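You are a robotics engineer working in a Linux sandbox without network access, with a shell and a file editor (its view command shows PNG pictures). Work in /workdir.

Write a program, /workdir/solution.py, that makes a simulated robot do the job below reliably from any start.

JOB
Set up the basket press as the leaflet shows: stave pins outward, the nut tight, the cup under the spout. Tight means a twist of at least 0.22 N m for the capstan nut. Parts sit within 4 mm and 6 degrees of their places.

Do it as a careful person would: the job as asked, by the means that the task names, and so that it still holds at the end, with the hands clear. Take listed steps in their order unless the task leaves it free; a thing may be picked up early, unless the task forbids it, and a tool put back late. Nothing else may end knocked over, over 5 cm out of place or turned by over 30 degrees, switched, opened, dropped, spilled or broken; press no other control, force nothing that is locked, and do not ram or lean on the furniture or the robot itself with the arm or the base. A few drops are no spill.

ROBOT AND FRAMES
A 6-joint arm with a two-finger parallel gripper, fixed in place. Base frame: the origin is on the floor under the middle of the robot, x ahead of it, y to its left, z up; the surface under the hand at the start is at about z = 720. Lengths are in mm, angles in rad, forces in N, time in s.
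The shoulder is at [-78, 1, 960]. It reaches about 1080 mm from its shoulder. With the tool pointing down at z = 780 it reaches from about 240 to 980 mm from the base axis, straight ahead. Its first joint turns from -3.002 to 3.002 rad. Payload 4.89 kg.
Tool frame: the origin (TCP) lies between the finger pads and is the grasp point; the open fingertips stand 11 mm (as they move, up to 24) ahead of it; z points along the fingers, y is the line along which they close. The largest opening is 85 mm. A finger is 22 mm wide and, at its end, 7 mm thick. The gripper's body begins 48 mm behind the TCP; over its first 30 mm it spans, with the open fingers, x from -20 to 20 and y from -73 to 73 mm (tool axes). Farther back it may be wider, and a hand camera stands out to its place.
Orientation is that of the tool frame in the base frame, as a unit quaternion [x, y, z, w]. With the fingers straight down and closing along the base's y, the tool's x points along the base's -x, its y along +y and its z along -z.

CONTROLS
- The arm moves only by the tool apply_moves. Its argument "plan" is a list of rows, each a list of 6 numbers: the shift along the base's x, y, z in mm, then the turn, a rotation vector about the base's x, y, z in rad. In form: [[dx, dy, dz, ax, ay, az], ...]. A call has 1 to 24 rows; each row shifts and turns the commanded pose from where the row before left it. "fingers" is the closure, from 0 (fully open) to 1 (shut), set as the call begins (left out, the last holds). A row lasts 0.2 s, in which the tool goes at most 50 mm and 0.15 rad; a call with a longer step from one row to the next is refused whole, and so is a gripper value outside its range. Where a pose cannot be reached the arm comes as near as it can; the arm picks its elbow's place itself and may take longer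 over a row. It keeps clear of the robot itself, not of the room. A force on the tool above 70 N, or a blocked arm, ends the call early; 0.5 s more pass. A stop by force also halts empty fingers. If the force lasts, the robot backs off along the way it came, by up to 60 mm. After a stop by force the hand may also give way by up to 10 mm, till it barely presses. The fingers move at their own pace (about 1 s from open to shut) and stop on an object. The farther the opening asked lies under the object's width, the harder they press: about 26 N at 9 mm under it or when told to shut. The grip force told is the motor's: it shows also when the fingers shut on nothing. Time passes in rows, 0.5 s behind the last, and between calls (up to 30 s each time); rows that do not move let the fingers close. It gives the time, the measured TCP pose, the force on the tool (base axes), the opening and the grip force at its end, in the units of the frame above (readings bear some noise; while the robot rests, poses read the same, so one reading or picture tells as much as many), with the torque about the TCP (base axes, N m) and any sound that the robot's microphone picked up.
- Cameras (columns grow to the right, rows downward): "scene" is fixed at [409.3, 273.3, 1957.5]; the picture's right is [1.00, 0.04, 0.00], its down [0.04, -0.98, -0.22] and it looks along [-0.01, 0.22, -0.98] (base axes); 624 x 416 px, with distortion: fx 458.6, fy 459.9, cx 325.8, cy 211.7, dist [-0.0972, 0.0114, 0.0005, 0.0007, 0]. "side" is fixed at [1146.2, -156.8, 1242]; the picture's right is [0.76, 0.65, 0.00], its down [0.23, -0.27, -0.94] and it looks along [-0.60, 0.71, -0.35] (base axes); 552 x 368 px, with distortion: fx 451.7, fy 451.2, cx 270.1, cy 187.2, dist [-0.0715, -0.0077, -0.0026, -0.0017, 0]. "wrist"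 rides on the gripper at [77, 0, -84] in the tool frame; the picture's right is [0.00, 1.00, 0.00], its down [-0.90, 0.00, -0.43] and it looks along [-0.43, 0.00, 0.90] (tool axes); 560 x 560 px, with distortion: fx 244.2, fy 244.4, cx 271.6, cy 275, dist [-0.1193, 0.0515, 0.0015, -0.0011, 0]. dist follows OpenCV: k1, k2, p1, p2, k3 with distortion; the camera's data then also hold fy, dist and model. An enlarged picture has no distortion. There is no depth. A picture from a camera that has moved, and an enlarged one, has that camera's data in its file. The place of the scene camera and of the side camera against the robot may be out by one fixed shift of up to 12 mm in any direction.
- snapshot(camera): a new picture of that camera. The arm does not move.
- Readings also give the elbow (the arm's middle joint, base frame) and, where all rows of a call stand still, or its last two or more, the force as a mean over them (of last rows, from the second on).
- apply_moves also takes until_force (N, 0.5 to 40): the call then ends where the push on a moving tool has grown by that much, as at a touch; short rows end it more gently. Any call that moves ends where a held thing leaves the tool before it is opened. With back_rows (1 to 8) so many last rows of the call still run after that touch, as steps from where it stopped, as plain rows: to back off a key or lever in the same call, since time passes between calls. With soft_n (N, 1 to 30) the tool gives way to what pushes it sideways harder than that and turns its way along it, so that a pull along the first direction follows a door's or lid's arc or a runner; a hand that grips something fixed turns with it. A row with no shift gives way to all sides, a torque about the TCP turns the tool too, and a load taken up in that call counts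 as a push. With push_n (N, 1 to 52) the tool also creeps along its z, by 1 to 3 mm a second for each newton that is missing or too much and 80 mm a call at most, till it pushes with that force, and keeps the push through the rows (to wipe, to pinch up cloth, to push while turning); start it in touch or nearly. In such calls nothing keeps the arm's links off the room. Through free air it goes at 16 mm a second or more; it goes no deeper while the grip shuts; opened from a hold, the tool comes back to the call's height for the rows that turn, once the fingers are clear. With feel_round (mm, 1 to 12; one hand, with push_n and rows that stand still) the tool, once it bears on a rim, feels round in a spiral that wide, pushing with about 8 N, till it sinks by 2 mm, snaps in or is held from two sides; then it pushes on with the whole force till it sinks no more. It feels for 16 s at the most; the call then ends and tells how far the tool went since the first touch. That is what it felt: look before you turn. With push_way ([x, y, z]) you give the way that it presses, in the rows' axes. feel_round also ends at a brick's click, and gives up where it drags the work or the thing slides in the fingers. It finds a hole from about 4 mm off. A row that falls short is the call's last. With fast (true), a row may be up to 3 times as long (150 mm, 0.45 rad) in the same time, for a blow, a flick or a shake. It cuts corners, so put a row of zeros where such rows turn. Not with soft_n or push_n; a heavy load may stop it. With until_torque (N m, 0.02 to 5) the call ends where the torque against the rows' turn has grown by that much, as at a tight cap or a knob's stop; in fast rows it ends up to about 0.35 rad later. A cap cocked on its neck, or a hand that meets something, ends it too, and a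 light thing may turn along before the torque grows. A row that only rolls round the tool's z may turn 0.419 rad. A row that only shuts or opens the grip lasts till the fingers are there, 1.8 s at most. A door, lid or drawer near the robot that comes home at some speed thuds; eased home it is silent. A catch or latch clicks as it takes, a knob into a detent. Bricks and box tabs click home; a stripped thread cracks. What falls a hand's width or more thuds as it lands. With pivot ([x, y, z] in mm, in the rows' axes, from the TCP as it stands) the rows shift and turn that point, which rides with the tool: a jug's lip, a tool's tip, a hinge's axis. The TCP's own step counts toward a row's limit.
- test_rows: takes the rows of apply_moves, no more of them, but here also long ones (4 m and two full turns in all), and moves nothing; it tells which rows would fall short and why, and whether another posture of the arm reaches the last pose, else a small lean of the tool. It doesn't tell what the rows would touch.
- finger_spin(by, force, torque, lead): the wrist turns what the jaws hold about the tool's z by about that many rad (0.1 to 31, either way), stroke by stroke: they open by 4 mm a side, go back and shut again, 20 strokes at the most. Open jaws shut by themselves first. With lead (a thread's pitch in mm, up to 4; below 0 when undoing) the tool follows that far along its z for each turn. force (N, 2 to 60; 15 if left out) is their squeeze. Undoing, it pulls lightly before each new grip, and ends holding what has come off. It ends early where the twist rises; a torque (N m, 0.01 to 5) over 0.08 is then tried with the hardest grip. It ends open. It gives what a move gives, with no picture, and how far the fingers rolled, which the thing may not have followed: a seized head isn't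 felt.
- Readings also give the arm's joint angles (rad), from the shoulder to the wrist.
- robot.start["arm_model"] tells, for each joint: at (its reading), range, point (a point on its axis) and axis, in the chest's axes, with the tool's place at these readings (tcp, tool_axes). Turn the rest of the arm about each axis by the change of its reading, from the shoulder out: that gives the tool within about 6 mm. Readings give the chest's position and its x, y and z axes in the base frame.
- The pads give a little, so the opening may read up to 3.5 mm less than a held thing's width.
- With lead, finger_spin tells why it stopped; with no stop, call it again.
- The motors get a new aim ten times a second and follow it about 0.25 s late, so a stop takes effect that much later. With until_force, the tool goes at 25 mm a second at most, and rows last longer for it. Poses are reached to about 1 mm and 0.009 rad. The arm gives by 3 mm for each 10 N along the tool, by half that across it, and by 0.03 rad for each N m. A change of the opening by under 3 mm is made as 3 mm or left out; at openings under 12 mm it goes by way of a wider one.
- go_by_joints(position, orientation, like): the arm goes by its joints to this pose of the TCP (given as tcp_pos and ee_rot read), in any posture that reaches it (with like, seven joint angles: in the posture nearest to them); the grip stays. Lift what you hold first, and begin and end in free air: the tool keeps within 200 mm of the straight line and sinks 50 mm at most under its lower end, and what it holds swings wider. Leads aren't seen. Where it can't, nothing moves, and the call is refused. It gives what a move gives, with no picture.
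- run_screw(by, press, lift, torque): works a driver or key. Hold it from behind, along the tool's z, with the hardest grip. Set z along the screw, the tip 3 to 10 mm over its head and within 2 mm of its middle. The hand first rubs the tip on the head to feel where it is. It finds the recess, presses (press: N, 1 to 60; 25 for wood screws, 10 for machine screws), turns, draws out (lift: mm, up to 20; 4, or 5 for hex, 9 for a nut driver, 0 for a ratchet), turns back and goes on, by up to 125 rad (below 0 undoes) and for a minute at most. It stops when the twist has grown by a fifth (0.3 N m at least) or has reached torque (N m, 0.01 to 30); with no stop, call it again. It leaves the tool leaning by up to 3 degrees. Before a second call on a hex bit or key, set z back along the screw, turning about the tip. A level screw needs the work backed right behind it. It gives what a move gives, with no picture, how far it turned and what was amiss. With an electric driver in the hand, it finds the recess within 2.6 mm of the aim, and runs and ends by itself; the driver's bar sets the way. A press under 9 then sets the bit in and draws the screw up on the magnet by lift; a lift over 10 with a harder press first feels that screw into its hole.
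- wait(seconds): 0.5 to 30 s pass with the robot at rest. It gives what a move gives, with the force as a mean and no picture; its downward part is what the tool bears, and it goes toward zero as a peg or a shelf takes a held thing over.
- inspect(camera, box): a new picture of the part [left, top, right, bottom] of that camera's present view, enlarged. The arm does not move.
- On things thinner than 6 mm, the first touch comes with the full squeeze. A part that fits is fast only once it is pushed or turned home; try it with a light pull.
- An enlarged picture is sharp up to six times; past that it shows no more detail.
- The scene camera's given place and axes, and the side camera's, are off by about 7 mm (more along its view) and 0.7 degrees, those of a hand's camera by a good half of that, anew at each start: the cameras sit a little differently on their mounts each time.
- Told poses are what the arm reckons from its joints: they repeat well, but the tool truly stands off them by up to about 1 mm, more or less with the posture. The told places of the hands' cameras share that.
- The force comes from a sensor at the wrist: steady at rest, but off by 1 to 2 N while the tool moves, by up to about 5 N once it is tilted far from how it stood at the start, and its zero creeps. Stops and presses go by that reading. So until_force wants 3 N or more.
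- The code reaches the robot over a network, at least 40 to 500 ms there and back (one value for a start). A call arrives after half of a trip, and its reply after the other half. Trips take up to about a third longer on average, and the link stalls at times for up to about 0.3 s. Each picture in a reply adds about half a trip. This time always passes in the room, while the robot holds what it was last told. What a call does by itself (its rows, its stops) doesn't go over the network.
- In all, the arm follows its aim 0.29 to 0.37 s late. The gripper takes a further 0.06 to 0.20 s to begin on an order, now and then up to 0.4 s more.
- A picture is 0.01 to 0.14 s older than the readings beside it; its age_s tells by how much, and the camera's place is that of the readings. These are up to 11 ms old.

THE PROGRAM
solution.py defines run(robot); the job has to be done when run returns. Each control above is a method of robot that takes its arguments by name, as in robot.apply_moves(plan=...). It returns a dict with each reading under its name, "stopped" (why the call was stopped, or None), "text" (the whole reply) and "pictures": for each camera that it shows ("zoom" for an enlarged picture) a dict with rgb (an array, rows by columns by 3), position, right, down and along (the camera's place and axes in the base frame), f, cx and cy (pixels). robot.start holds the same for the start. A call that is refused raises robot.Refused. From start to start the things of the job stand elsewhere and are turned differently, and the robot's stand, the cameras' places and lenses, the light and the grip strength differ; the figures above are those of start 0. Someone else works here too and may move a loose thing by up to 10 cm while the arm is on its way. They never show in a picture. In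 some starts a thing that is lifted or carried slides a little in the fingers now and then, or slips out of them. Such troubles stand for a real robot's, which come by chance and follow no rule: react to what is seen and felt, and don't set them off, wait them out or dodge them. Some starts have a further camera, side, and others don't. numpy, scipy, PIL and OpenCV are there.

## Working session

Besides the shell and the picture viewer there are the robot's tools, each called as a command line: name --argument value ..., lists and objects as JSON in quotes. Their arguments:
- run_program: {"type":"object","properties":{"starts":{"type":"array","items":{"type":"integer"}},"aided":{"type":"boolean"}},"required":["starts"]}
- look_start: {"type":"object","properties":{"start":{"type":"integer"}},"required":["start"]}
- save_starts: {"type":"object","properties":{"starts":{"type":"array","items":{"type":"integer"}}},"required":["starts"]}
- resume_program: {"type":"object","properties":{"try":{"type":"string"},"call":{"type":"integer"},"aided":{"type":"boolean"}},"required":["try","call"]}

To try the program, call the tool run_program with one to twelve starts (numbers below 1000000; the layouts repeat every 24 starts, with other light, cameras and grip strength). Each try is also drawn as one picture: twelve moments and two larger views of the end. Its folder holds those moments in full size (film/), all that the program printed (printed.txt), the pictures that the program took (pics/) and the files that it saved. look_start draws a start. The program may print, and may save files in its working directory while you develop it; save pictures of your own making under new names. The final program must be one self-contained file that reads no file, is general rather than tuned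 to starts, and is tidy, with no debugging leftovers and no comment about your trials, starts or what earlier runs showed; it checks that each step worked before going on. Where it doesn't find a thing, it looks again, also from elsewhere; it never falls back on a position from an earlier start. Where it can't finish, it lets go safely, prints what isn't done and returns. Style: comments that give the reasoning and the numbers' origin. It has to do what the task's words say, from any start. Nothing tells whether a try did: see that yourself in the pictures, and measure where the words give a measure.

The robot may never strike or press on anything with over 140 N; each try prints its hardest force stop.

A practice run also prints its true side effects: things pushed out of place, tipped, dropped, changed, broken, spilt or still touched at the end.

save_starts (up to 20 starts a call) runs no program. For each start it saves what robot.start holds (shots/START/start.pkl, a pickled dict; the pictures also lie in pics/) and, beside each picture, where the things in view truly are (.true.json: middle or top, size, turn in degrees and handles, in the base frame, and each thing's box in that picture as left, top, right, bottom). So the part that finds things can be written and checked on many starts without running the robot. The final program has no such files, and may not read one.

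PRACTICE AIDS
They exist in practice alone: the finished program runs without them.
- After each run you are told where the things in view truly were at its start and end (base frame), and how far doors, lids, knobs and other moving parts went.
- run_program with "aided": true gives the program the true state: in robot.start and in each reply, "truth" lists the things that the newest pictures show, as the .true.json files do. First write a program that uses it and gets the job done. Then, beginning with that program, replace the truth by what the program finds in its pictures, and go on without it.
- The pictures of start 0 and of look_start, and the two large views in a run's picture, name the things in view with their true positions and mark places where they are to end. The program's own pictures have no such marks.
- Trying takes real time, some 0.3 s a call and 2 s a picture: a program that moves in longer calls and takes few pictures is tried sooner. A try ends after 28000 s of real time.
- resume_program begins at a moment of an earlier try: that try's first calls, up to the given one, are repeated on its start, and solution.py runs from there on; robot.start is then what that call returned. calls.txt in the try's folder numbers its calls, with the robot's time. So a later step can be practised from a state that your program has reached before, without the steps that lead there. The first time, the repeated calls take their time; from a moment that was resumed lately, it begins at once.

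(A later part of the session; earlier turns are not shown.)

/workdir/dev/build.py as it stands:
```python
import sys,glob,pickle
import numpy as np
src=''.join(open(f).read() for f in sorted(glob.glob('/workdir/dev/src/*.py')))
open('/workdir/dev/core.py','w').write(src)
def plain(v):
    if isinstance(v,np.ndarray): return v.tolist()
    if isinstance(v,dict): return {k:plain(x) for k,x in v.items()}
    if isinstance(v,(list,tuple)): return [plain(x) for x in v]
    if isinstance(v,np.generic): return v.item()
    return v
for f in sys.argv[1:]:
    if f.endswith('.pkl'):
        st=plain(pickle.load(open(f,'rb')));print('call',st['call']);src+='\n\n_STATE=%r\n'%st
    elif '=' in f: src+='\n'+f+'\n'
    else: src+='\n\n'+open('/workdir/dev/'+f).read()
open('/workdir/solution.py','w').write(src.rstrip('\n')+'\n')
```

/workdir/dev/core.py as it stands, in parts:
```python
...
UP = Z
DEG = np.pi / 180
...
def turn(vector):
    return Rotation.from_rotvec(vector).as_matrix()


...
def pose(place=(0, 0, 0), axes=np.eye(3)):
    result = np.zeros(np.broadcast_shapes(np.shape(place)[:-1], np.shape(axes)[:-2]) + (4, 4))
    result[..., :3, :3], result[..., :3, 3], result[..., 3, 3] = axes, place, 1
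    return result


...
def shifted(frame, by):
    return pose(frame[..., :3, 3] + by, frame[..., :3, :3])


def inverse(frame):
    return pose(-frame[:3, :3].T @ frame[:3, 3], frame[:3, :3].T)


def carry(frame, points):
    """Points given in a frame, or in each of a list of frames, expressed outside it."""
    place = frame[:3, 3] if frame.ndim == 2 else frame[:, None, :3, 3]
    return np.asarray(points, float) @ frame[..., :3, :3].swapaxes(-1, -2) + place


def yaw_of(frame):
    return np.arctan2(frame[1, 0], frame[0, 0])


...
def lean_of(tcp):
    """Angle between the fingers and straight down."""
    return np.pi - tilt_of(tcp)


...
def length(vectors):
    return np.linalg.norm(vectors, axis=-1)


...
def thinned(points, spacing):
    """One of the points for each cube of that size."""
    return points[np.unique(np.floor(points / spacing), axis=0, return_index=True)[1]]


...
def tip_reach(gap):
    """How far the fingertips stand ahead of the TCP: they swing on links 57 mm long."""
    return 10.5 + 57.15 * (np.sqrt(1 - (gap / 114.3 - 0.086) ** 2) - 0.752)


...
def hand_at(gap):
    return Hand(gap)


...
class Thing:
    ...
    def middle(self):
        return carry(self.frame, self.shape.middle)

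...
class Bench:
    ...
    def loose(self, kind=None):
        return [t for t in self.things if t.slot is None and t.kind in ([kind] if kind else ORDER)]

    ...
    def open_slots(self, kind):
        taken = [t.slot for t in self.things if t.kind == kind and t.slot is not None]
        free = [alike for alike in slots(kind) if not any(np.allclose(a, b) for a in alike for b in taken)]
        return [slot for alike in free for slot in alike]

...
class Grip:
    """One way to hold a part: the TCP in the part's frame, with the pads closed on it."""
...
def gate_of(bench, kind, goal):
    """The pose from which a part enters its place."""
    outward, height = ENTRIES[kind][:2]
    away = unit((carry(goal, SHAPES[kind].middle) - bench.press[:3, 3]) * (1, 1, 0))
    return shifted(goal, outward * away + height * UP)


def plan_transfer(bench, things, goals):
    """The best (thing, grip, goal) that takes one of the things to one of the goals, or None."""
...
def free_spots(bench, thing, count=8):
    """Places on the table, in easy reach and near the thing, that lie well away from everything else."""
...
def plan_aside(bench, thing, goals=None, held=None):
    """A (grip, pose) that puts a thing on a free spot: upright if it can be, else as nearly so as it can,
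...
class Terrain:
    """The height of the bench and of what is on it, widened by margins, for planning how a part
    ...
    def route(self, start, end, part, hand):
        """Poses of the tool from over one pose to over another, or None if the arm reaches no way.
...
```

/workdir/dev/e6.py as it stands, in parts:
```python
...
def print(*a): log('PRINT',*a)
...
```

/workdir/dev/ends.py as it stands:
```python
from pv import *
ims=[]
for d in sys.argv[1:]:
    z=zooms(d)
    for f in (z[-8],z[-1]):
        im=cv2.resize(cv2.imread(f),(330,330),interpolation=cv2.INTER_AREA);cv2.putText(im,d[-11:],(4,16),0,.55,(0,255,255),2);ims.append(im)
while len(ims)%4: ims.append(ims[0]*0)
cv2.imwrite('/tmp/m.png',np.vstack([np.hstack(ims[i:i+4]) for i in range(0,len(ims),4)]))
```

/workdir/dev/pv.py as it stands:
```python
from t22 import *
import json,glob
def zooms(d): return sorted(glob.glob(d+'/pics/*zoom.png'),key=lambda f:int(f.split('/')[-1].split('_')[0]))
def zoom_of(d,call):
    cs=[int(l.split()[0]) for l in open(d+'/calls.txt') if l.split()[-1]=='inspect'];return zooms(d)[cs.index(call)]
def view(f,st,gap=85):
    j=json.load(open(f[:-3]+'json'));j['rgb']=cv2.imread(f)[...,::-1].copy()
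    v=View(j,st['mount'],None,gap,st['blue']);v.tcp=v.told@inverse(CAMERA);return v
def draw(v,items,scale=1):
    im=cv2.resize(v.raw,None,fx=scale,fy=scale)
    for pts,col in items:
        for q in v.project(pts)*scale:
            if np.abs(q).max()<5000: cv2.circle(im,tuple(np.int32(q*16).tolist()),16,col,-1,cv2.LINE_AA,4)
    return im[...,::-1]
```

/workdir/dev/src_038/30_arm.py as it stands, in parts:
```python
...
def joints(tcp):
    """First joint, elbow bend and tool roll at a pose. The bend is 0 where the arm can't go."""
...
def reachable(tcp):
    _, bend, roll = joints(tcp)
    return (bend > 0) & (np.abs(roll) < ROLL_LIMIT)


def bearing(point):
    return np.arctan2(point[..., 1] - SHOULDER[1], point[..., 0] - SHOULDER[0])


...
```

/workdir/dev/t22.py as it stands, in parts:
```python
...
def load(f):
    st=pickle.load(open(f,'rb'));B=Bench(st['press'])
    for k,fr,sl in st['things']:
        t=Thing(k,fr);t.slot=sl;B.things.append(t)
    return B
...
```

View /tmp/m.png

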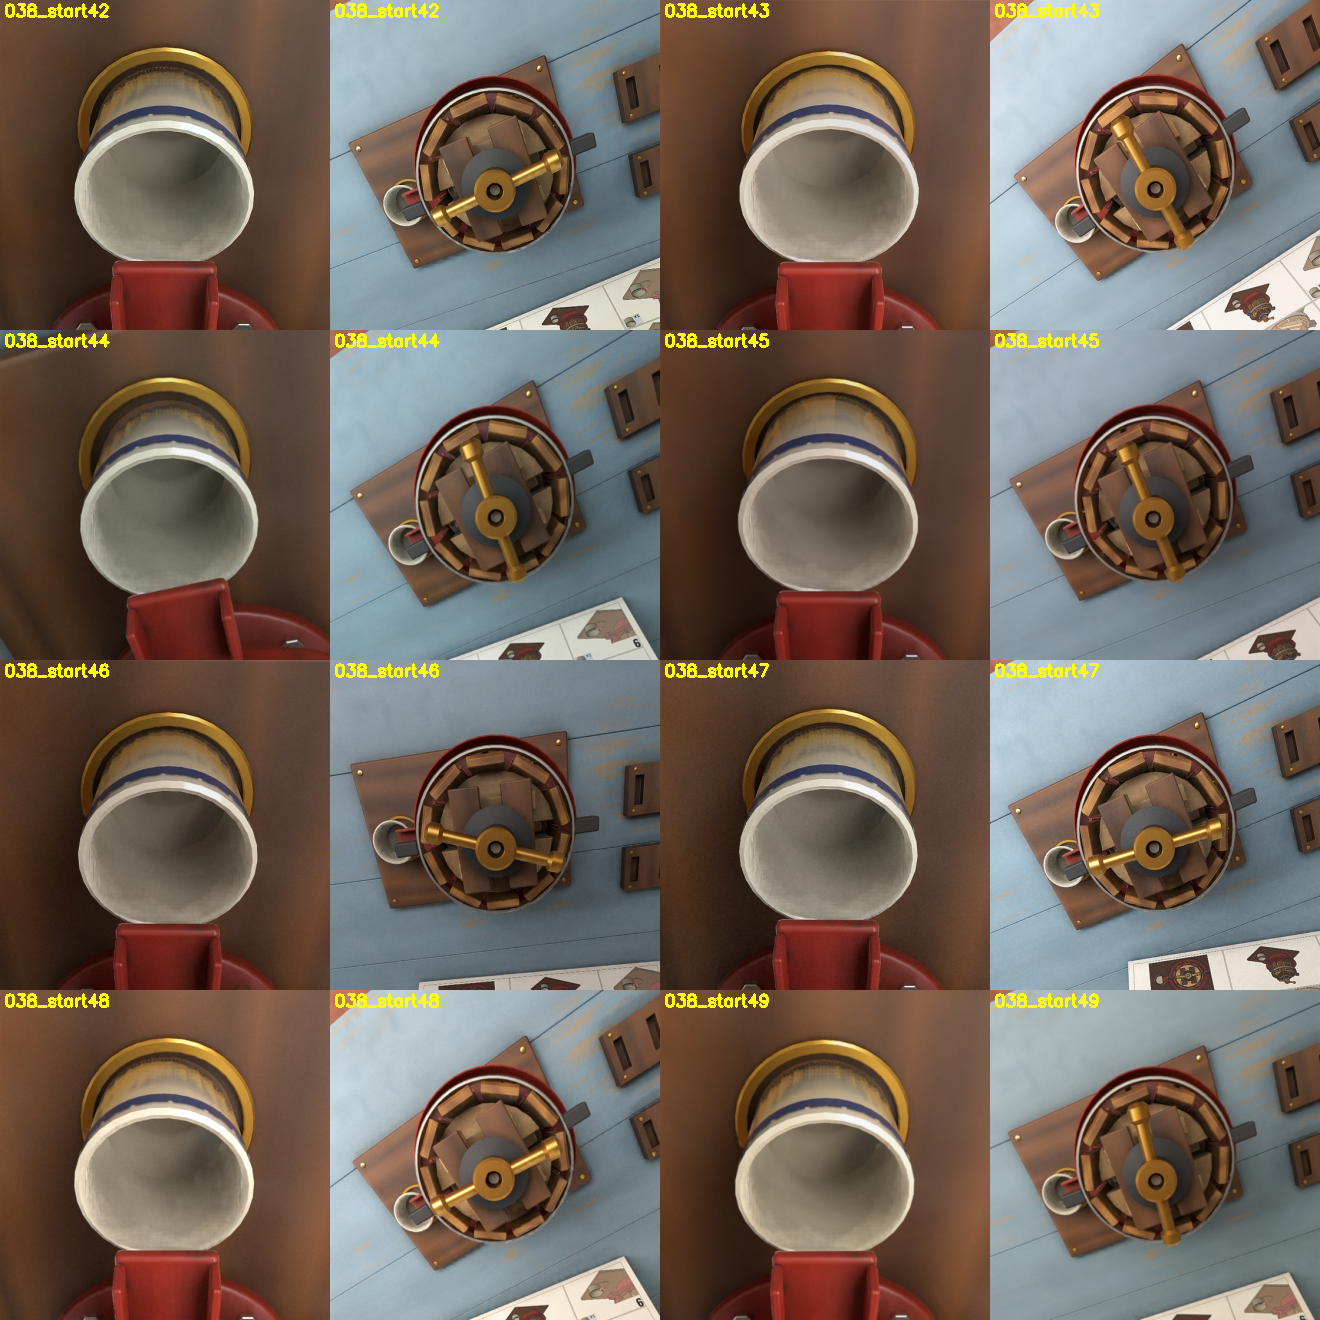

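View /workdir/runs/038_start45/film.png

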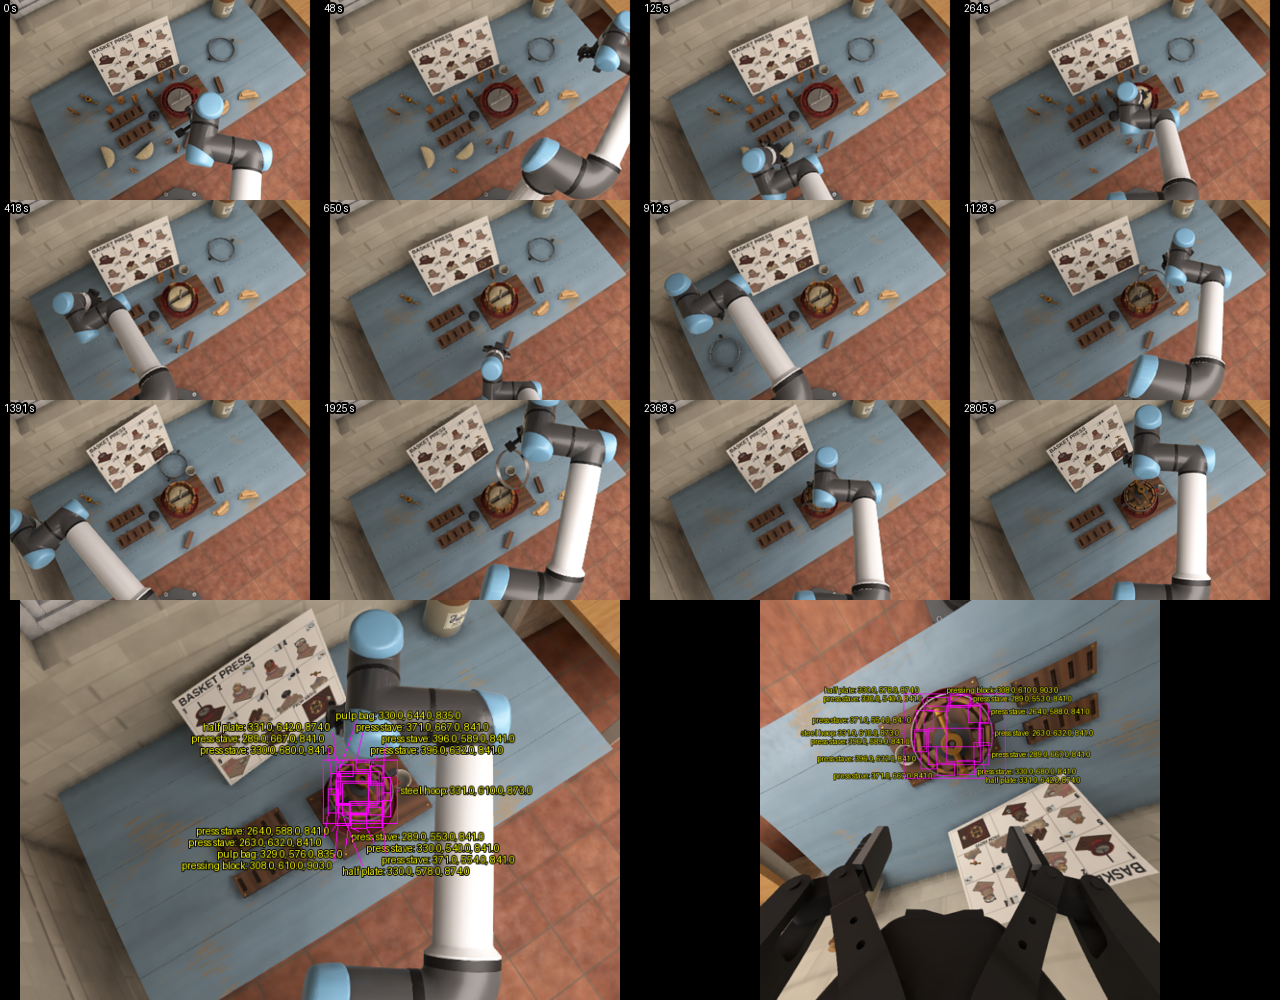

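```bash
cd /workdir/dev; cp ../solution.py /workdir/dev/clean_038.py; python3 build.py hooks.py e6.py
```

```text
(no output)
```

run_program --starts '[45,50,51,52,53,54,55,56]'

```text
start 45: the program ran to its end; ended at 889 s after 408 calls; force stops 0; side effects: bp hoop is still touched; picture: runs/039_start45/film.png
truly, at the start (base frame, mm): press stave middle [142.0, 746.0, 769.0], turned -158.0 degrees; press stave middle [316.0, 775.0, 769.0], turned -171.0 degrees; press stave middle [-44.0, 429.0, 769.0], turned 119.0 degrees; press stave middle [176.0, 466.0, 769.0], turned 6.0 degrees; press stave middle [227.0, 736.0, 769.0], turned -73.0 degrees; press stave middle [73.0, 776.0, 769.0], turned 176.0 degrees; press stave middle [-174.0, 852.0, 769.0], turned 132.0 degrees; press stave middle [390.0, 769.0, 769.0], turned -90.0 degrees; press stave middle [-4.0, 768.0, 769.0], turned 26.0 degrees; press stave middle [192.0, 411.0, 769.0], turned 41.0 degrees; steel hoop middle [727.0, 765.0, 729.0], turned 9.0 degrees; pulp bag middle [-118.0, 561.0, 745.0], turned -97.0 degrees; half plate middle [517.0, 462.0, 734.0], turned -170.0 degrees; pressing block middle [580.0, 588.0, 735.0], turned 165.0 degrees; pulp bag middle [52.0, 475.0, 745.0], turned -168.0 degrees; half plate middle [689.0, 461.0, 734.0], turned -24.0 degrees
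truly, at the end (base frame, mm): press stave middle [397.0, 632.0, 841.0], turned -72.0 degrees; press stave middle [260.0, 588.0, 841.0], turned 108.0 degrees; press stave middle [289.0, 553.0, 841.0], turned 144.0 degrees; press stave middle [260.0, 633.0, 841.0], turned 72.0 degrees; press stave middle [397.0, 588.0, 841.0], turned -108.0 degrees; press stave middle [330.0, 683.0, 841.0], turned 0.0 degrees; press stave middle [289.0, 667.0, 841.0], turned 36.0 degrees; press stave middle [371.0, 552.0, 841.0], turned -144.0 degrees; press stave middle [330.0, 537.0, 841.0], turned 180.0 degrees; press stave middle [372.0, 667.0, 841.0], turned -36.0 degrees; steel hoop middle [359.0, 610.0, 913.0], turned -180.0 degrees; pulp bag middle [331.0, 643.0, 835.0], turned 1.0 degrees; half plate middle [517.0, 462.0, 734.0], turned -170.0 degrees; pressing block middle [580.0, 588.0, 735.0], turned 165.0 degrees; pulp bag middle [332.0, 576.0, 835.0], turned -179.0 degrees; half plate middle [689.0, 461.0, 734.0], turned -24.0 degrees

start 50: the program ran to its end; ended at 1650 s after 857 calls; force stops 0; side effects: none; picture: runs/039_start50/film.png
truly, at the start (base frame, mm): press stave middle [641.0, 273.0, 769.0], turned -10.0 degrees; press stave middle [491.0, 202.0, 769.0], turned 119.0 degrees; press stave middle [846.0, 458.0, 769.0], turned -105.0 degrees; press stave middle [743.0, 103.0, 769.0], turned -148.0 degrees; press stave middle [834.0, 15.0, 769.0], turned 132.0 degrees; press stave middle [889.0, 472.0, 769.0], turned 96.0 degrees; press stave middle [882.0, 130.0, 769.0], turned -22.0 degrees; press stave middle [572.0, 395.0, 769.0], turned -166.0 degrees; press stave middle [856.0, -40.0, 769.0], turned -120.0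 degrees; press stave middle [519.0, 107.0, 769.0], turned 9.0 degrees; steel hoop middle [918.0, -391.0, 729.0], turned -85.0 degrees; pulp bag middle [588.0, 486.0, 745.0], turned -100.0 degrees; half plate middle [746.0, -413.0, 734.0], turned -85.0 degrees; pressing block middle [614.0, 124.0, 735.0], turned 90.0 degrees; pulp bag middle [565.0, 220.0, 745.0], turned 101.0 degrees; half plate middle [608.0, -336.0, 734.0], turned 64.0 degrees
truly, at the end (base frame, mm): press stave middle [639.0, -30.0, 841.0], turned 90.0 degrees; press stave middle [732.0, 37.0, 841.0], turned -18.0 degrees; press stave middle [732.0, -96.0, 841.0], turned -162.0 degrees; press stave middle [653.0, -71.0, 841.0], turned 126.0 degrees; press stave middle [653.0, 11.0, 841.0], turned 54.0 degrees; press stave middle [688.0, -97.0, 841.0], turned 162.0 degrees; press stave middle [767.0, 12.0, 841.0], turned -54.0 degrees; press stave middle [767.0, -71.0, 841.0], turned -126.0 degrees; press stave middle [780.0, -29.0, 841.0], turned -90.0 degrees; press stave middle [688.0, 38.0, 841.0], turned 18.0 degrees; steel hoop middle [711.0, -29.0, 873.0], turned 90.0 degrees; pulp bag middle [677.0, -27.0, 835.0], turned 87.0 degrees; half plate middle [678.0, -28.0, 874.0], turned 90.0 degrees; pressing block middle [710.0, -51.0, 903.0], turned 90.0 degrees; pulp bag middle [743.0, -29.0, 835.0], turned -90.0 degrees; half plate middle [742.0, -30.0, 874.0], turned -90.0 degrees

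start 51: the program ran to its end; ended at 1526 s after 819 calls; force stops 0; side effects: none; picture: runs/039_start51/film.png
truly, at the start (base frame, mm): press stave middle [438.0, 362.0, 769.0], turned -51.0 degrees; press stave middle [514.0, 41.0, 769.0], turned -39.0 degrees; press stave middle [570.0, 169.0, 769.0], turned 147.0 degrees; press stave middle [726.0, 229.0, 769.0], turned -57.0 degrees; press stave middle [824.0, 251.0, 769.0], turned -25.0 degrees; press stave middle [612.0, 136.0, 769.0], turned 160.0 degrees; press stave middle [629.0, 505.0, 769.0], turned 146.0 degrees; press stave middle [810.0, 339.0, 769.0], turned 159.0 degrees; press stave middle [394.0, 422.0, 769.0], turned 30.0 degrees; press stave middle [748.0, 299.0, 769.0], turned -100.0 degrees; steel hoop middle [1036.0, -90.0, 729.0], turned 126.0 degrees; pulp bag middle [411.0, 262.0, 745.0], turned 65.0 degrees; half plate middle [814.0, -173.0, 734.0], turned -39.0 degrees; pressing block middle [584.0, 44.0, 735.0], turned -47.0 degrees; pulp bag middle [501.0, 148.0, 745.0], turned -54.0 degrees; half plate middle [953.0, -297.0, 734.0], turned -69.0 degrees
truly, at the end (base frame, mm): press stave middle [803.0, 29.0, 841.0], turned -153.0 degrees; press stave middle [841.0, 103.0, 841.0], turned -81.0 degrees; press stave middle [760.0, 22.0, 841.0], turned 171.0 degrees; press stave middle [834.0, 59.0, 841.0], turned -117.0 degrees; press stave middle [781.0, 162.0, 841.0], turned -9.0 degrees; press stave middle [720.0, 42.0, 841.0], turned 135.0 degrees; press stave middle [739.0, 155.0, 841.0], turned 27.0 degrees; press stave middle [821.0, 142.0, 841.0], turned -45.0 degrees; press stave middle [701.0, 81.0, 841.0], turned 99.0 degrees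; press stave middle [708.0, 124.0, 841.0], turned 63.0 degrees; steel hoop middle [772.0, 93.0, 873.0], turned 135.0 degrees; pulp bag middle [793.0, 116.0, 835.0], turned -45.0 degrees; half plate middle [794.0, 115.0, 874.0], turned -45.0 degrees; pressing block middle [786.0, 75.0, 903.0], turned -45.0 degrees; pulp bag middle [747.0, 69.0, 835.0], turned 133.0 degrees; half plate middle [748.0, 69.0, 874.0], turned 135.0 degrees

start 52: the program ran to its end; ended at 1513 s after 873 calls; force stops 0; side effects: none; picture: runs/039_start52/film.png
truly, at the start (base frame, mm): press stave middle [1.0, 861.0, 769.0], turned -145.0 degrees; press stave middle [-162.0, 502.0, 769.0], turned 46.0 degrees; press stave middle [-138.0, 754.0, 769.0], turned -176.0 degrees; press stave middle [66.0, 812.0, 769.0], turned 39.0 degrees; press stave middle [213.0, 480.0, 769.0], turned 116.0 degrees; press stave middle [-90.0, 856.0, 769.0], turned -167.0 degrees; press stave middle [-34.0, 563.0, 769.0], turned -63.0 degrees; press stave middle [-102.0, 542.0, 769.0], turned -138.0 degrees; press stave middle [208.0, 825.0, 769.0], turned -123.0 degrees; press stave middle [150.0, 661.0, 769.0], turned -175.0 degrees; steel hoop middle [711.0, 807.0, 729.0], turned 40.0 degrees; pulp bag middle [6.0, 486.0, 745.0], turned -10.0 degrees; half plate middle [512.0, 509.0, 734.0], turned 72.0 degrees; pressing block middle [125.0, 483.0, 735.0], turned 153.0 degrees; pulp bag middle [269.0, 503.0, 745.0], turned -90.0 degrees; half plate middle [773.0, 618.0, 734.0], turned -179.0 degrees
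truly, at the end (base frame, mm): press stave middle [213.0, 638.0, 841.0], turned 108.0 degrees; press stave middle [238.0, 604.0, 841.0], turned 144.0 degrees; press stave middle [239.0, 717.0, 841.0], turned 36.0 degrees; press stave middle [213.0, 681.0, 841.0], turned 72.0 degrees; press stave middle [347.0, 682.0, 841.0], turned -72.0 degrees; press stave middle [347.0, 638.0, 841.0], turned -108.0 degrees; press stave middle [321.0, 603.0, 841.0], turned -144.0 degrees; press stave middle [280.0, 730.0, 841.0], turned 0.0 degrees; press stave middle [280.0, 589.0, 841.0], turned 180.0 degrees; press stave middle [321.0, 717.0, 841.0], turned -36.0 degrees; steel hoop middle [281.0, 661.0, 873.0], turned 180.0 degrees; pulp bag middle [279.0, 694.0, 835.0], turned 3.0 degrees; half plate middle [281.0, 628.0, 874.0], turned -180.0 degrees; pressing block middle [302.0, 660.0, 903.0], turned -180.0 degrees; pulp bag middle [280.0, 628.0, 835.0], turned 178.0 degrees; half plate middle [282.0, 693.0, 874.0], turned 0.0 degrees

start 53: the program ran to its end; ended at 1560 s after 872 calls; force stops 0; side effects: none; picture: runs/039_start53/film.png
truly, at the start (base frame, mm): press stave middle [200.0, 458.0, 769.0], turned 168.0 degrees; press stave middle [431.0, 628.0, 769.0], turned -149.0 degrees; press stave middle [135.0, 541.0, 769.0], turned 89.0 degrees; press stave middle [455.0, 194.0, 769.0], turned 138.0 degrees; press stave middle [377.0, 337.0, 769.0], turned -151.0 degrees; press stave middle [527.0, 383.0, 769.0], turned -101.0 degrees; press stave middle [378.0, 600.0, 769.0], turned 156.0 degrees; press stave middle [322.0, 607.0, 769.0], turned -139.0 degrees; press stave middle [541.0, 606.0, 769.0], turned 141.0 degrees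; press stave middle [687.0, 380.0, 769.0], turned -15.0 degrees; steel hoop middle [977.0, 68.0, 729.0], turned -179.0 degrees; pulp bag middle [288.0, 378.0, 745.0], turned 70.0 degrees; half plate middle [653.0, -43.0, 734.0], turned 175.0 degrees; pressing block middle [511.0, 137.0, 735.0], turned -111.0 degrees; pulp bag middle [429.0, 279.0, 745.0], turned -130.0 degrees; half plate middle [782.0, -124.0, 734.0], turned 6.0 degrees
truly, at the end (base frame, mm): press stave middle [641.0, 303.0, 841.0], turned -9.0 degrees; press stave middle [579.0, 183.0, 841.0], turned 135.0 degrees; press stave middle [560.0, 222.0, 841.0], turned 99.0 degrees; press stave middle [618.0, 163.0, 841.0], turned 171.0 degrees; press stave middle [597.0, 296.0, 841.0], turned 26.0 degrees; press stave middle [662.0, 170.0, 841.0], turned -153.0 degrees; press stave middle [699.0, 244.0, 841.0], turned -81.0 degrees; press stave middle [566.0, 265.0, 841.0], turned 63.0 degrees; press stave middle [679.0, 284.0, 841.0], turned -45.0 degrees; press stave middle [692.0, 201.0, 841.0], turned -117.0 degrees; steel hoop middle [629.0, 233.0, 873.0], turned 135.0 degrees; pulp bag middle [651.0, 258.0, 835.0], turned -45.0 degrees; half plate middle [653.0, 256.0, 874.0], turned -45.0 degrees; pressing block middle [614.0, 247.0, 903.0], turned -44.0 degrees; pulp bag middle [605.0, 211.0, 835.0], turned 135.0 degrees; half plate middle [606.0, 210.0, 874.0], turned 136.0 degrees

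start 54: the program ran to its end; ended at 1903 s after 935 calls; force stops 0; side effects: none; picture: runs/039_start54/film.png
truly, at the start (base frame, mm): press stave middle [495.0, 447.0, 769.0], turned 101.0 degrees; press stave middle [547.0, 163.0, 769.0], turned 126.0 degrees; press stave middle [707.0, 183.0, 769.0], turned 2.0 degrees; press stave middle [604.0, -175.0, 769.0], turned 176.0 degrees; press stave middle [798.0, 119.0, 769.0], turned -140.0 degrees; press stave middle [405.0, 443.0, 769.0], turned 41.0 degrees; press stave middle [345.0, 78.0, 769.0], turned 11.0 degrees; press stave middle [795.0, 33.0, 769.0], turned 157.0 degrees; press stave middle [614.0, 134.0, 769.0], turned 17.0 degrees; press stave middle [523.0, 496.0, 769.0], turned 144.0 degrees; steel hoop middle [980.0, -205.0, 729.0], turned -87.0 degrees; pulp bag middle [289.0, 242.0, 745.0], turned -61.0 degrees; half plate middle [735.0, -323.0, 734.0], turned -43.0 degrees; pressing block middle [510.0, -95.0, 735.0], turned -72.0 degrees; pulp bag middle [426.0, 28.0, 745.0], turned 78.0 degrees; half plate middle [883.0, -368.0, 734.0], turned 121.0 degrees
truly, at the end (base frame, mm): press stave middle [653.0, -84.0, 841.0], turned 171.0 degrees; press stave middle [734.0, -3.0, 841.0], turned -81.0 degrees; press stave middle [632.0, 49.0, 841.0], turned 27.0 degrees; press stave middle [714.0, 35.0, 841.0], turned -45.0 degrees; press stave middle [675.0, 55.0, 841.0], turned -9.0 degrees; press stave middle [728.0, -47.0, 841.0], turned -117.0 degrees; press stave middle [595.0, -25.0, 841.0], turned 99.0 degrees; press stave middle [697.0, -77.0, 841.0], turned -153.0 degrees; press stave middle [602.0, 18.0, 841.0], turned 63.0 degrees; press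 stave middle [615.0, -64.0, 841.0], turned 135.0 degrees; steel hoop middle [663.0, -13.0, 873.0], turned -45.0 degrees; pulp bag middle [640.0, -37.0, 835.0], turned 132.0 degrees; half plate middle [642.0, -38.0, 874.0], turned 135.0 degrees; pressing block middle [679.0, -31.0, 903.0], turned -45.0 degrees; pulp bag middle [689.0, 8.0, 835.0], turned -45.0 degrees; half plate middle [687.0, 9.0, 874.0], turned -45.0 degrees

start 55: the program ran to its end; ended at 1864 s after 894 calls; force stops 0; side effects: none; picture: runs/039_start55/film.png
truly, at the start (base frame, mm): press stave middle [664.0, -6.0, 769.0], turned -133.0 degrees; press stave middle [739.0, -242.0, 769.0], turned 119.0 degrees; press stave middle [867.0, 26.0, 769.0], turned -138.0 degrees; press stave middle [715.0, -86.0, 769.0], turned -67.0 degrees; press stave middle [733.0, -457.0, 769.0], turned -24.0 degrees; press stave middle [984.0, 35.0, 769.0], turned -85.0 degrees; press stave middle [1003.0, -239.0, 769.0], turned 7.0 degrees; press stave middle [785.0, -379.0, 769.0], turned -37.0 degrees; press stave middle [671.0, -164.0, 769.0], turned -71.0 degrees; press stave middle [1081.0, -235.0, 769.0], turned -121.0 degrees; steel hoop middle [265.0, -668.0, 729.0], turned 31.0 degrees; pulp bag middle [825.0, 147.0, 745.0], turned -142.0 degrees; half plate middle [310.0, -426.0, 734.0], turned -161.0 degrees; pressing block middle [496.0, -179.0, 735.0], turned 9.0 degrees; pulp bag middle [584.0, -105.0, 745.0], turned -173.0 degrees; half plate middle [163.0, -509.0, 734.0], turned -11.0 degrees
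truly, at the end (base frame, mm): press stave middle [654.0, -249.0, 841.0], turned -27.0 degrees; press stave middle [590.0, -374.0, 841.0], turned 152.0 degrees; press stave middle [671.0, -361.0, 841.0], turned -135.0 degrees; press stave middle [552.0, -300.0, 841.0], turned 81.0 degrees; press stave middle [560.0, -343.0, 841.0], turned 117.0 degrees; press stave middle [573.0, -261.0, 841.0], turned 45.0 degrees; press stave middle [692.0, -322.0, 841.0], turned -99.0 degrees; press stave middle [634.0, -381.0, 841.0], turned -171.0 degrees; press stave middle [611.0, -241.0, 841.0], turned 9.0 degrees; press stave middle [685.0, -279.0, 841.0], turned -63.0 degrees; steel hoop middle [622.0, -312.0, 873.0], turned 45.0 degrees; pulp bag middle [599.0, -288.0, 835.0], turned 44.0 degrees; half plate middle [645.0, -334.0, 874.0], turned -135.0 degrees; pressing block middle [606.0, -327.0, 903.0], turned 46.0 degrees; pulp bag middle [646.0, -335.0, 835.0], turned -135.0 degrees; half plate middle [599.0, -288.0, 874.0], turned 45.0 degrees

start 56: the program ran to its end; ended at 1308 s after 736 calls; force stops 0; side effects: none; picture: runs/039_start56/film.png
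truly, at the start (base frame, mm): press stave middle [699.0, -52.0, 769.0], turned 125.0 degrees; press stave middle [706.0, -212.0, 769.0], turned -72.0 degrees; press stave middle [658.0, -204.0, 769.0], turned -76.0 degrees; press stave middle [419.0, -1.0, 769.0], turned -12.0 degrees; press stave middle [361.0, 31.0, 769.0], turned -2.0 degrees; press stave middle [854.0, 10.0, 769.0], turned -166.0 degrees; press stave middle [507.0, -182.0, 769.0], turned 154.0 degrees; press stave middle [562.0, -193.0, 769.0], turned 152.0 degrees; press stave middle [367.0, 108.0, 769.0], turned -130.0 degrees; press stave middle [718.0, -325.0, 769.0], turned -26.0 degrees; steel hoop middle [651.0, -681.0, 729.0], turned 92.0 degrees; pulp bag middle [549.0, 213.0, 745.0], turned -26.0 degrees; half plate middle [451.0, -627.0, 734.0], turned 142.0 degrees; pressing block middle [396.0, -469.0, 735.0], turned -83.0 degrees; pulp bag middle [388.0, -154.0, 745.0], turned 104.0 degrees; half plate middle [467.0, -837.0, 734.0], turned 47.0 degrees
truly, at the end (base frame, mm): press stave middle [503.0, -289.0, 841.0], turned 54.0 degrees; press stave middle [630.0, -330.0, 841.0], turned -90.0 degrees; press stave middle [617.0, -288.0, 841.0], turned -54.0 degrees; press stave middle [490.0, -330.0, 841.0], turned 90.0 degrees; press stave middle [582.0, -262.0, 841.0], turned -18.0 degrees; press stave middle [503.0, -371.0, 841.0], turned 126.0 degrees; press stave middle [538.0, -397.0, 841.0], turned 162.0 degrees; press stave middle [538.0, -263.0, 841.0], turned 18.0 degrees; press stave middle [582.0, -396.0, 841.0], turned -162.0 degrees; press stave middle [617.0, -371.0, 841.0], turned -126.0 degrees; steel hoop middle [561.0, -331.0, 873.0], turned -90.0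 degrees; pulp bag middle [592.0, -329.0, 835.0], turned -89.0 degrees; half plate middle [528.0, -330.0, 874.0], turned 90.0 degrees; pressing block middle [560.0, -308.0, 903.0], turned 91.0 degrees; pulp bag middle [528.0, -330.0, 835.0], turned 89.0 degrees; half plate middle [593.0, -331.0, 874.0], turned -91.0 degrees
```

```bash
cd /workdir; cd runs; grep -H "PRINT\|GAVE\|DONE\|Error" 039*/log.txt | sed 's/log.txt:\[ *[0-9]*\]//; s/PRINT Trying again://' | sort | uniq -c; awk '/STEP hoop/{f=1} f' 039_start45/log.txt | grep -v cand | cut -c1-190 | head -70
```

```text
      1 039_start45/  the arm doesn't get where it should.
      1 039_start45/  the bag has left the fingers.
      1 039_start45/  the bag isn't between the fingers as planned.
      1 039_start45/ GAVE UP no place is found to set the hoop down
      1 039_start50/  the bag has moved since it was seen.
      1 039_start50/ DONE
      1 039_start51/  the block has left the fingers.
      1 039_start51/  the plate isn't where it was.
      1 039_start51/ DONE
      1 039_start52/  the block has left the fingers.
      1 039_start52/  the hand met something on its way.
      1 039_start52/  the stave has left the fingers.
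      1 039_start52/ DONE
      1 039_start53/  the plate isn't between the fingers as planned.
      1 039_start53/ DONE
      1 039_start54/  the stave has left the fingers.
      1 039_start54/ DONE
      1 039_start55/  the plate has left the fingers.
      1 039_start55/  the stave has left the fingers.
      1 039_start55/  the stave has slid too far in the fingers.
      1 039_start55/  the stave needs another grip.
      1 039_start55/ DONE
      1 039_start56/ DONE
[ 754] STEP hoop call 391 t 851.4 MB 399
[ 755] PICK hoop [396.43 155.56   9.  ] tilt 0 lean 15 pad [-91.78   0.    14.9 ] w 14 30 call 391
[ 758]    fit hoop moved [ 0.04 -0.19  0.   -0.    0.   -0.14] score 0.68 v053
[ 763]      rows t=866 3 0 {} -> [302.78 140.14  29.  ] F [ 0.59 -2.17 -0.73] T [0.23, -0.07, -0.01] gap 14.1 
[ 764]    taken sup 0.56
[ 769]    load SLID [ -4.95   0.25 -20.03  -0.04  14.36  -0.02] sup 0.77 v054
[ 778]    SWUNG? [-10.03   0.12 -40.9    0.1   25.89   0.04] -0.02 0.86 v055
[ 778]    load SLID [ -9.83   0.36 -40.8    0.11  25.89   0.  ] sup 0.83 v056
[ 778]   INSERT [ -0.   -0.  144.2] 180 call 404
[ 778]    NOROUTE
[ 790]    SHORT at [444.5 610.7 967.7] 240.8, 182.1, 1298.9] | joints allow a turn about the tool's z of: [5.411, -0.524] | chest position: [0.5, -0.6, 960.0] | chest axes: [[1.0, -0.0001, -
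[ 790] PRINT Trying again: the arm doesn't get where it should.
[ 794]    load SLID [ -2.17   0.35  30.98   0.4  -19.23   0.15] sup 0.43 v057
[ 794] GAVE UP no place is found to set the hoop down
```

```bash
cd /workdir/dev; sed -n 90,160p src/30_arm.py; cat > t48.py <<'E'
from t22 import *
B=load('../runs/039_start45/state_0391_hoop.pkl');P=B.press
print(P[:3,3],yaw_of(P)/DEG,bearing(P[:3,3])/DEG)
for t in B.things:
    if t.slot is None: print(' ',t.kind,carry(inverse(P),t.middle),yaw_of(inverse(P)@t.frame)/DEG)
h=B.loose('hoop')[0];goals=[P@s for s in B.open_slots('hoop')]
_,g,goal=plan_transfer(B,[h],goals)
a,b=h.frame@g.local,goal@g.local
print('pick',carry(inverse(P),a[:3,3]),np.array(joints(a)),'place',carry(inverse(P),b[:3,3]),np.array(joints(b)),lean_of(b)/DEG, b[:3,:3])
taken=inverse(g.local)
for sag in (0,14,25,40):
    pads=pose((0,0,tip_reach(14)-10))
    for sgn in (1,-1):
        held=pads@pose(axes=turn(Y*sgn*sag*DEG))@inverse(pads)@taken
        if carry(a@held,h.shape.middle)[2]<=h.middle[2]+.1: break
    tcp=shifted(a,178*UP);shape=h.shape
    part=carry(held,np.r_[shape.hull,thinned(shape.cloud,8.0)])
    inner=[(x,y,0) for x in range(-70,71,10) for y in range(-70,71,10) if np.hypot(x,y)<76]
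    part=np.r_[part,carry(held,inner)];part-=np.outer(np.sin(15*DEG)*length(part),tcp[2,:3])
    end=gate_of(B,'hoop',goal)@g.local;T=Terrain(B,h)
    import core
    r0=core.reachable;last=[None]
    def rr(t): last[0]=t;return r0(t)
    core.reachable=rr
    w=T.route(tcp,end,part,hand_at(14).skin);core.reachable=r0
    t=last[0];bad=~reachable(t);print(sag,w is not None,len(t),bad.sum(),'end',carry(inverse(P),t[-1][:3,3]))
    if bad.any(): print(np.c_[carry(inverse(P),t[bad][:,:3,3]),np.array(joints(t[bad])).T][::max(1,bad.sum()//5)])
hg=Grip(h.shape,g.local,14,0,False,8);h.frame=shifted(goal,40*UP)
print('spots',[carry(inverse(P),s) for s in free_spots(B,h)]);print(plan_aside(B,h,held=hg) is not None)
E
python3 t48.py
```

```text
    shift, rotation = end[:3, 3] - start[:3, 3], turn_between(start, end)
    count = max(1, int(np.ceil(max(length(shift) / step, length(rotation) / swing))))
    shares = np.arange(1, count + 1)[:, None] / count
    return list(pose(start[:3, 3] + shift * shares, turn(rotation * shares) @ start[:3, :3]))


def paced(poses, step=45.0, swing=0.135):
    """Of poses that lie close together, as few as keep each row within a step and a swing."""
    kept = [poses[0]]
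    for now, following in zip(poses[1:], poses[2:]):
        if length(following[:3, 3] - kept[-1][:3, 3]) > step or length(turn_between(kept[-1], following)) > swing:
            kept += line(kept[-1], now, step, swing)
    return kept[1:] + line(kept[-1], poses[-1], step, swing)


def arc(start, end, height):
    """Poses up to a height, round the base, and down to the end."""
    first, last = (np.r_[bearing(p[:3, 3]), length(p[:2, 3] - SHOULDER[:2]), max(p[2, 3], height),
                         attitude(p, p[:3, 3])] for p in (start, end))
    way = np.linspace(first, last, 120)
    places = np.c_[SHOULDER[:2] + way[:, 1:2] * np.c_[np.cos(way[:, 0]), np.sin(way[:, 0])], way[:, 2]]
    way = [within_reach(p) for p in pose(places, axes_at(places, way[:, 3:]))]
    return line(start, way[0]) + paced(way) + line(way[-1], end)


class Arm:
    """Sends paths to the robot and keeps its latest readings."""

    def __init__(self, robot):
        self.robot = robot
        self.note(robot.start)

    def note(self, reply):
        self.reply = reply
        self.tcp = pose(reply["tcp_pos"], Rotation.from_quat(reply["ee_rot"]).as_matrix())
        self.gap = reply["finger_gap"]
        self.force = np.array(reply.get("mean force", reply["force"]), float)
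        self.torque = np.array(reply["torque"], float)
        return reply

    def rows(self, plan, gap=None, **options):
        """One call of apply_moves; returns why the arm stopped early, or None."""
        if gap is not None:
            options["fingers"] = float(np.clip(1 - gap / FULL_GAP, 0, 1))
        return self.note(self.robot.apply_moves(plan=np.asarray(plan, float).tolist(), **options))["stopped"]

    def grasp(self, gap):
        self.rows([STILL] * 3, gap)

    def follow(self, poses, gap=None, **options):
        """Go through the poses; returns why a force stopped the arm early, or None."""
        poses = list(poses)
        while poses:
            poses = line(self.tcp, poses[0], 49.5, 0.149) + poses[1:]
            batch, poses = poses[:24], poses[24:]
            plan = [np.r_[b[:3, 3] - a[:3, 3], turn_between(a, b)] for a, b in zip([self.tcp] + batch, batch)]
            stopped, gap = self.rows(plan, gap, **options), None
            if stopped:
                return stopped
            if length(self.tcp[:3, 3] - batch[-1][:3, 3]) > 10 or length(turn_between(self.tcp, batch[-1])) > 0.1:
                raise OutOfReach("the arm doesn't get where it should")
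        return None

    def move(self, goal, step=45.0, gap=None, **options):
        return self.follow(line(self.tcp, goal, step), gap, **options)


[330.8  611.93 720.  ] -0.08866017380037776 66.12853424209727
  leaflet [-60.12 288.61 133.88] -3.2973524725890506
  rack [-280.66  -20.33    9.25] -0.016132219984968665
  rack [-280.86   84.61    9.25] -0.02148392755286451
  hoop [396.43 155.56   9.  ] 9.385641839669107
  plate [ 187.47 -148.32   14.05] -170.0229215501959
  plate [ 359.31 -148.18   14.05] -23.71999273672111
  block [250.05 -21.39  15.1 ] 75.0109889102146
  block [ -58.74 -189.82   15.1 ] 38.15497555616977
  disc [-147.48   15.67   10.  ] 3.0397854110242175
  cup [124.8  148.11  21.1 ] -8.870370607320481
  nut [-410.47  279.96   13.5 ] 121.92033833715382
pick [302.14 139.97  29.03] [0.82 0.49 0.64] place [ 95.56  -0.   173.23] [ 0.78  1.25 -2.38] 15.000000004902057 [[ 0.97 -0.   -0.26]
 [-0.   -1.    0.  ]
 [-0.26 -0.   -0.97]]
0 False 252 1 end [ 95.56   0.   312.49]
[[302.14 139.97 207.03   0.82   0.     0.64]]
14 False 253 1 end [ 95.56   0.   339.31]
[[302.14 139.97 207.03   0.82   0.     0.64]]
25 False 249 1 end [ 95.56   0.   368.82]
[[302.14 139.97 207.03   0.82   0.     0.64]]
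40 False 273 4 end [ 95.56   0.   418.  ]
[[302.14 139.97 223.28   0.82   0.     0.64]
 [300.2  139.64 223.28   0.82   0.     0.64]
 [298.26 139.3  223.29   0.82   0.     0.64]
 [296.32 138.97 223.5    0.82   0.     0.64]]
spots [array([-550.,   35.,    0.]), array([-550.,  -40.,   -0.]), array([-550.,  110.,    0.]), array([-505., -100.,    0.]), array([-535.,  170.,    0.]), array([470.,  35.,   0.]), array([350., 200.,   0.]), array([455.,  95.,   0.])]
True
```

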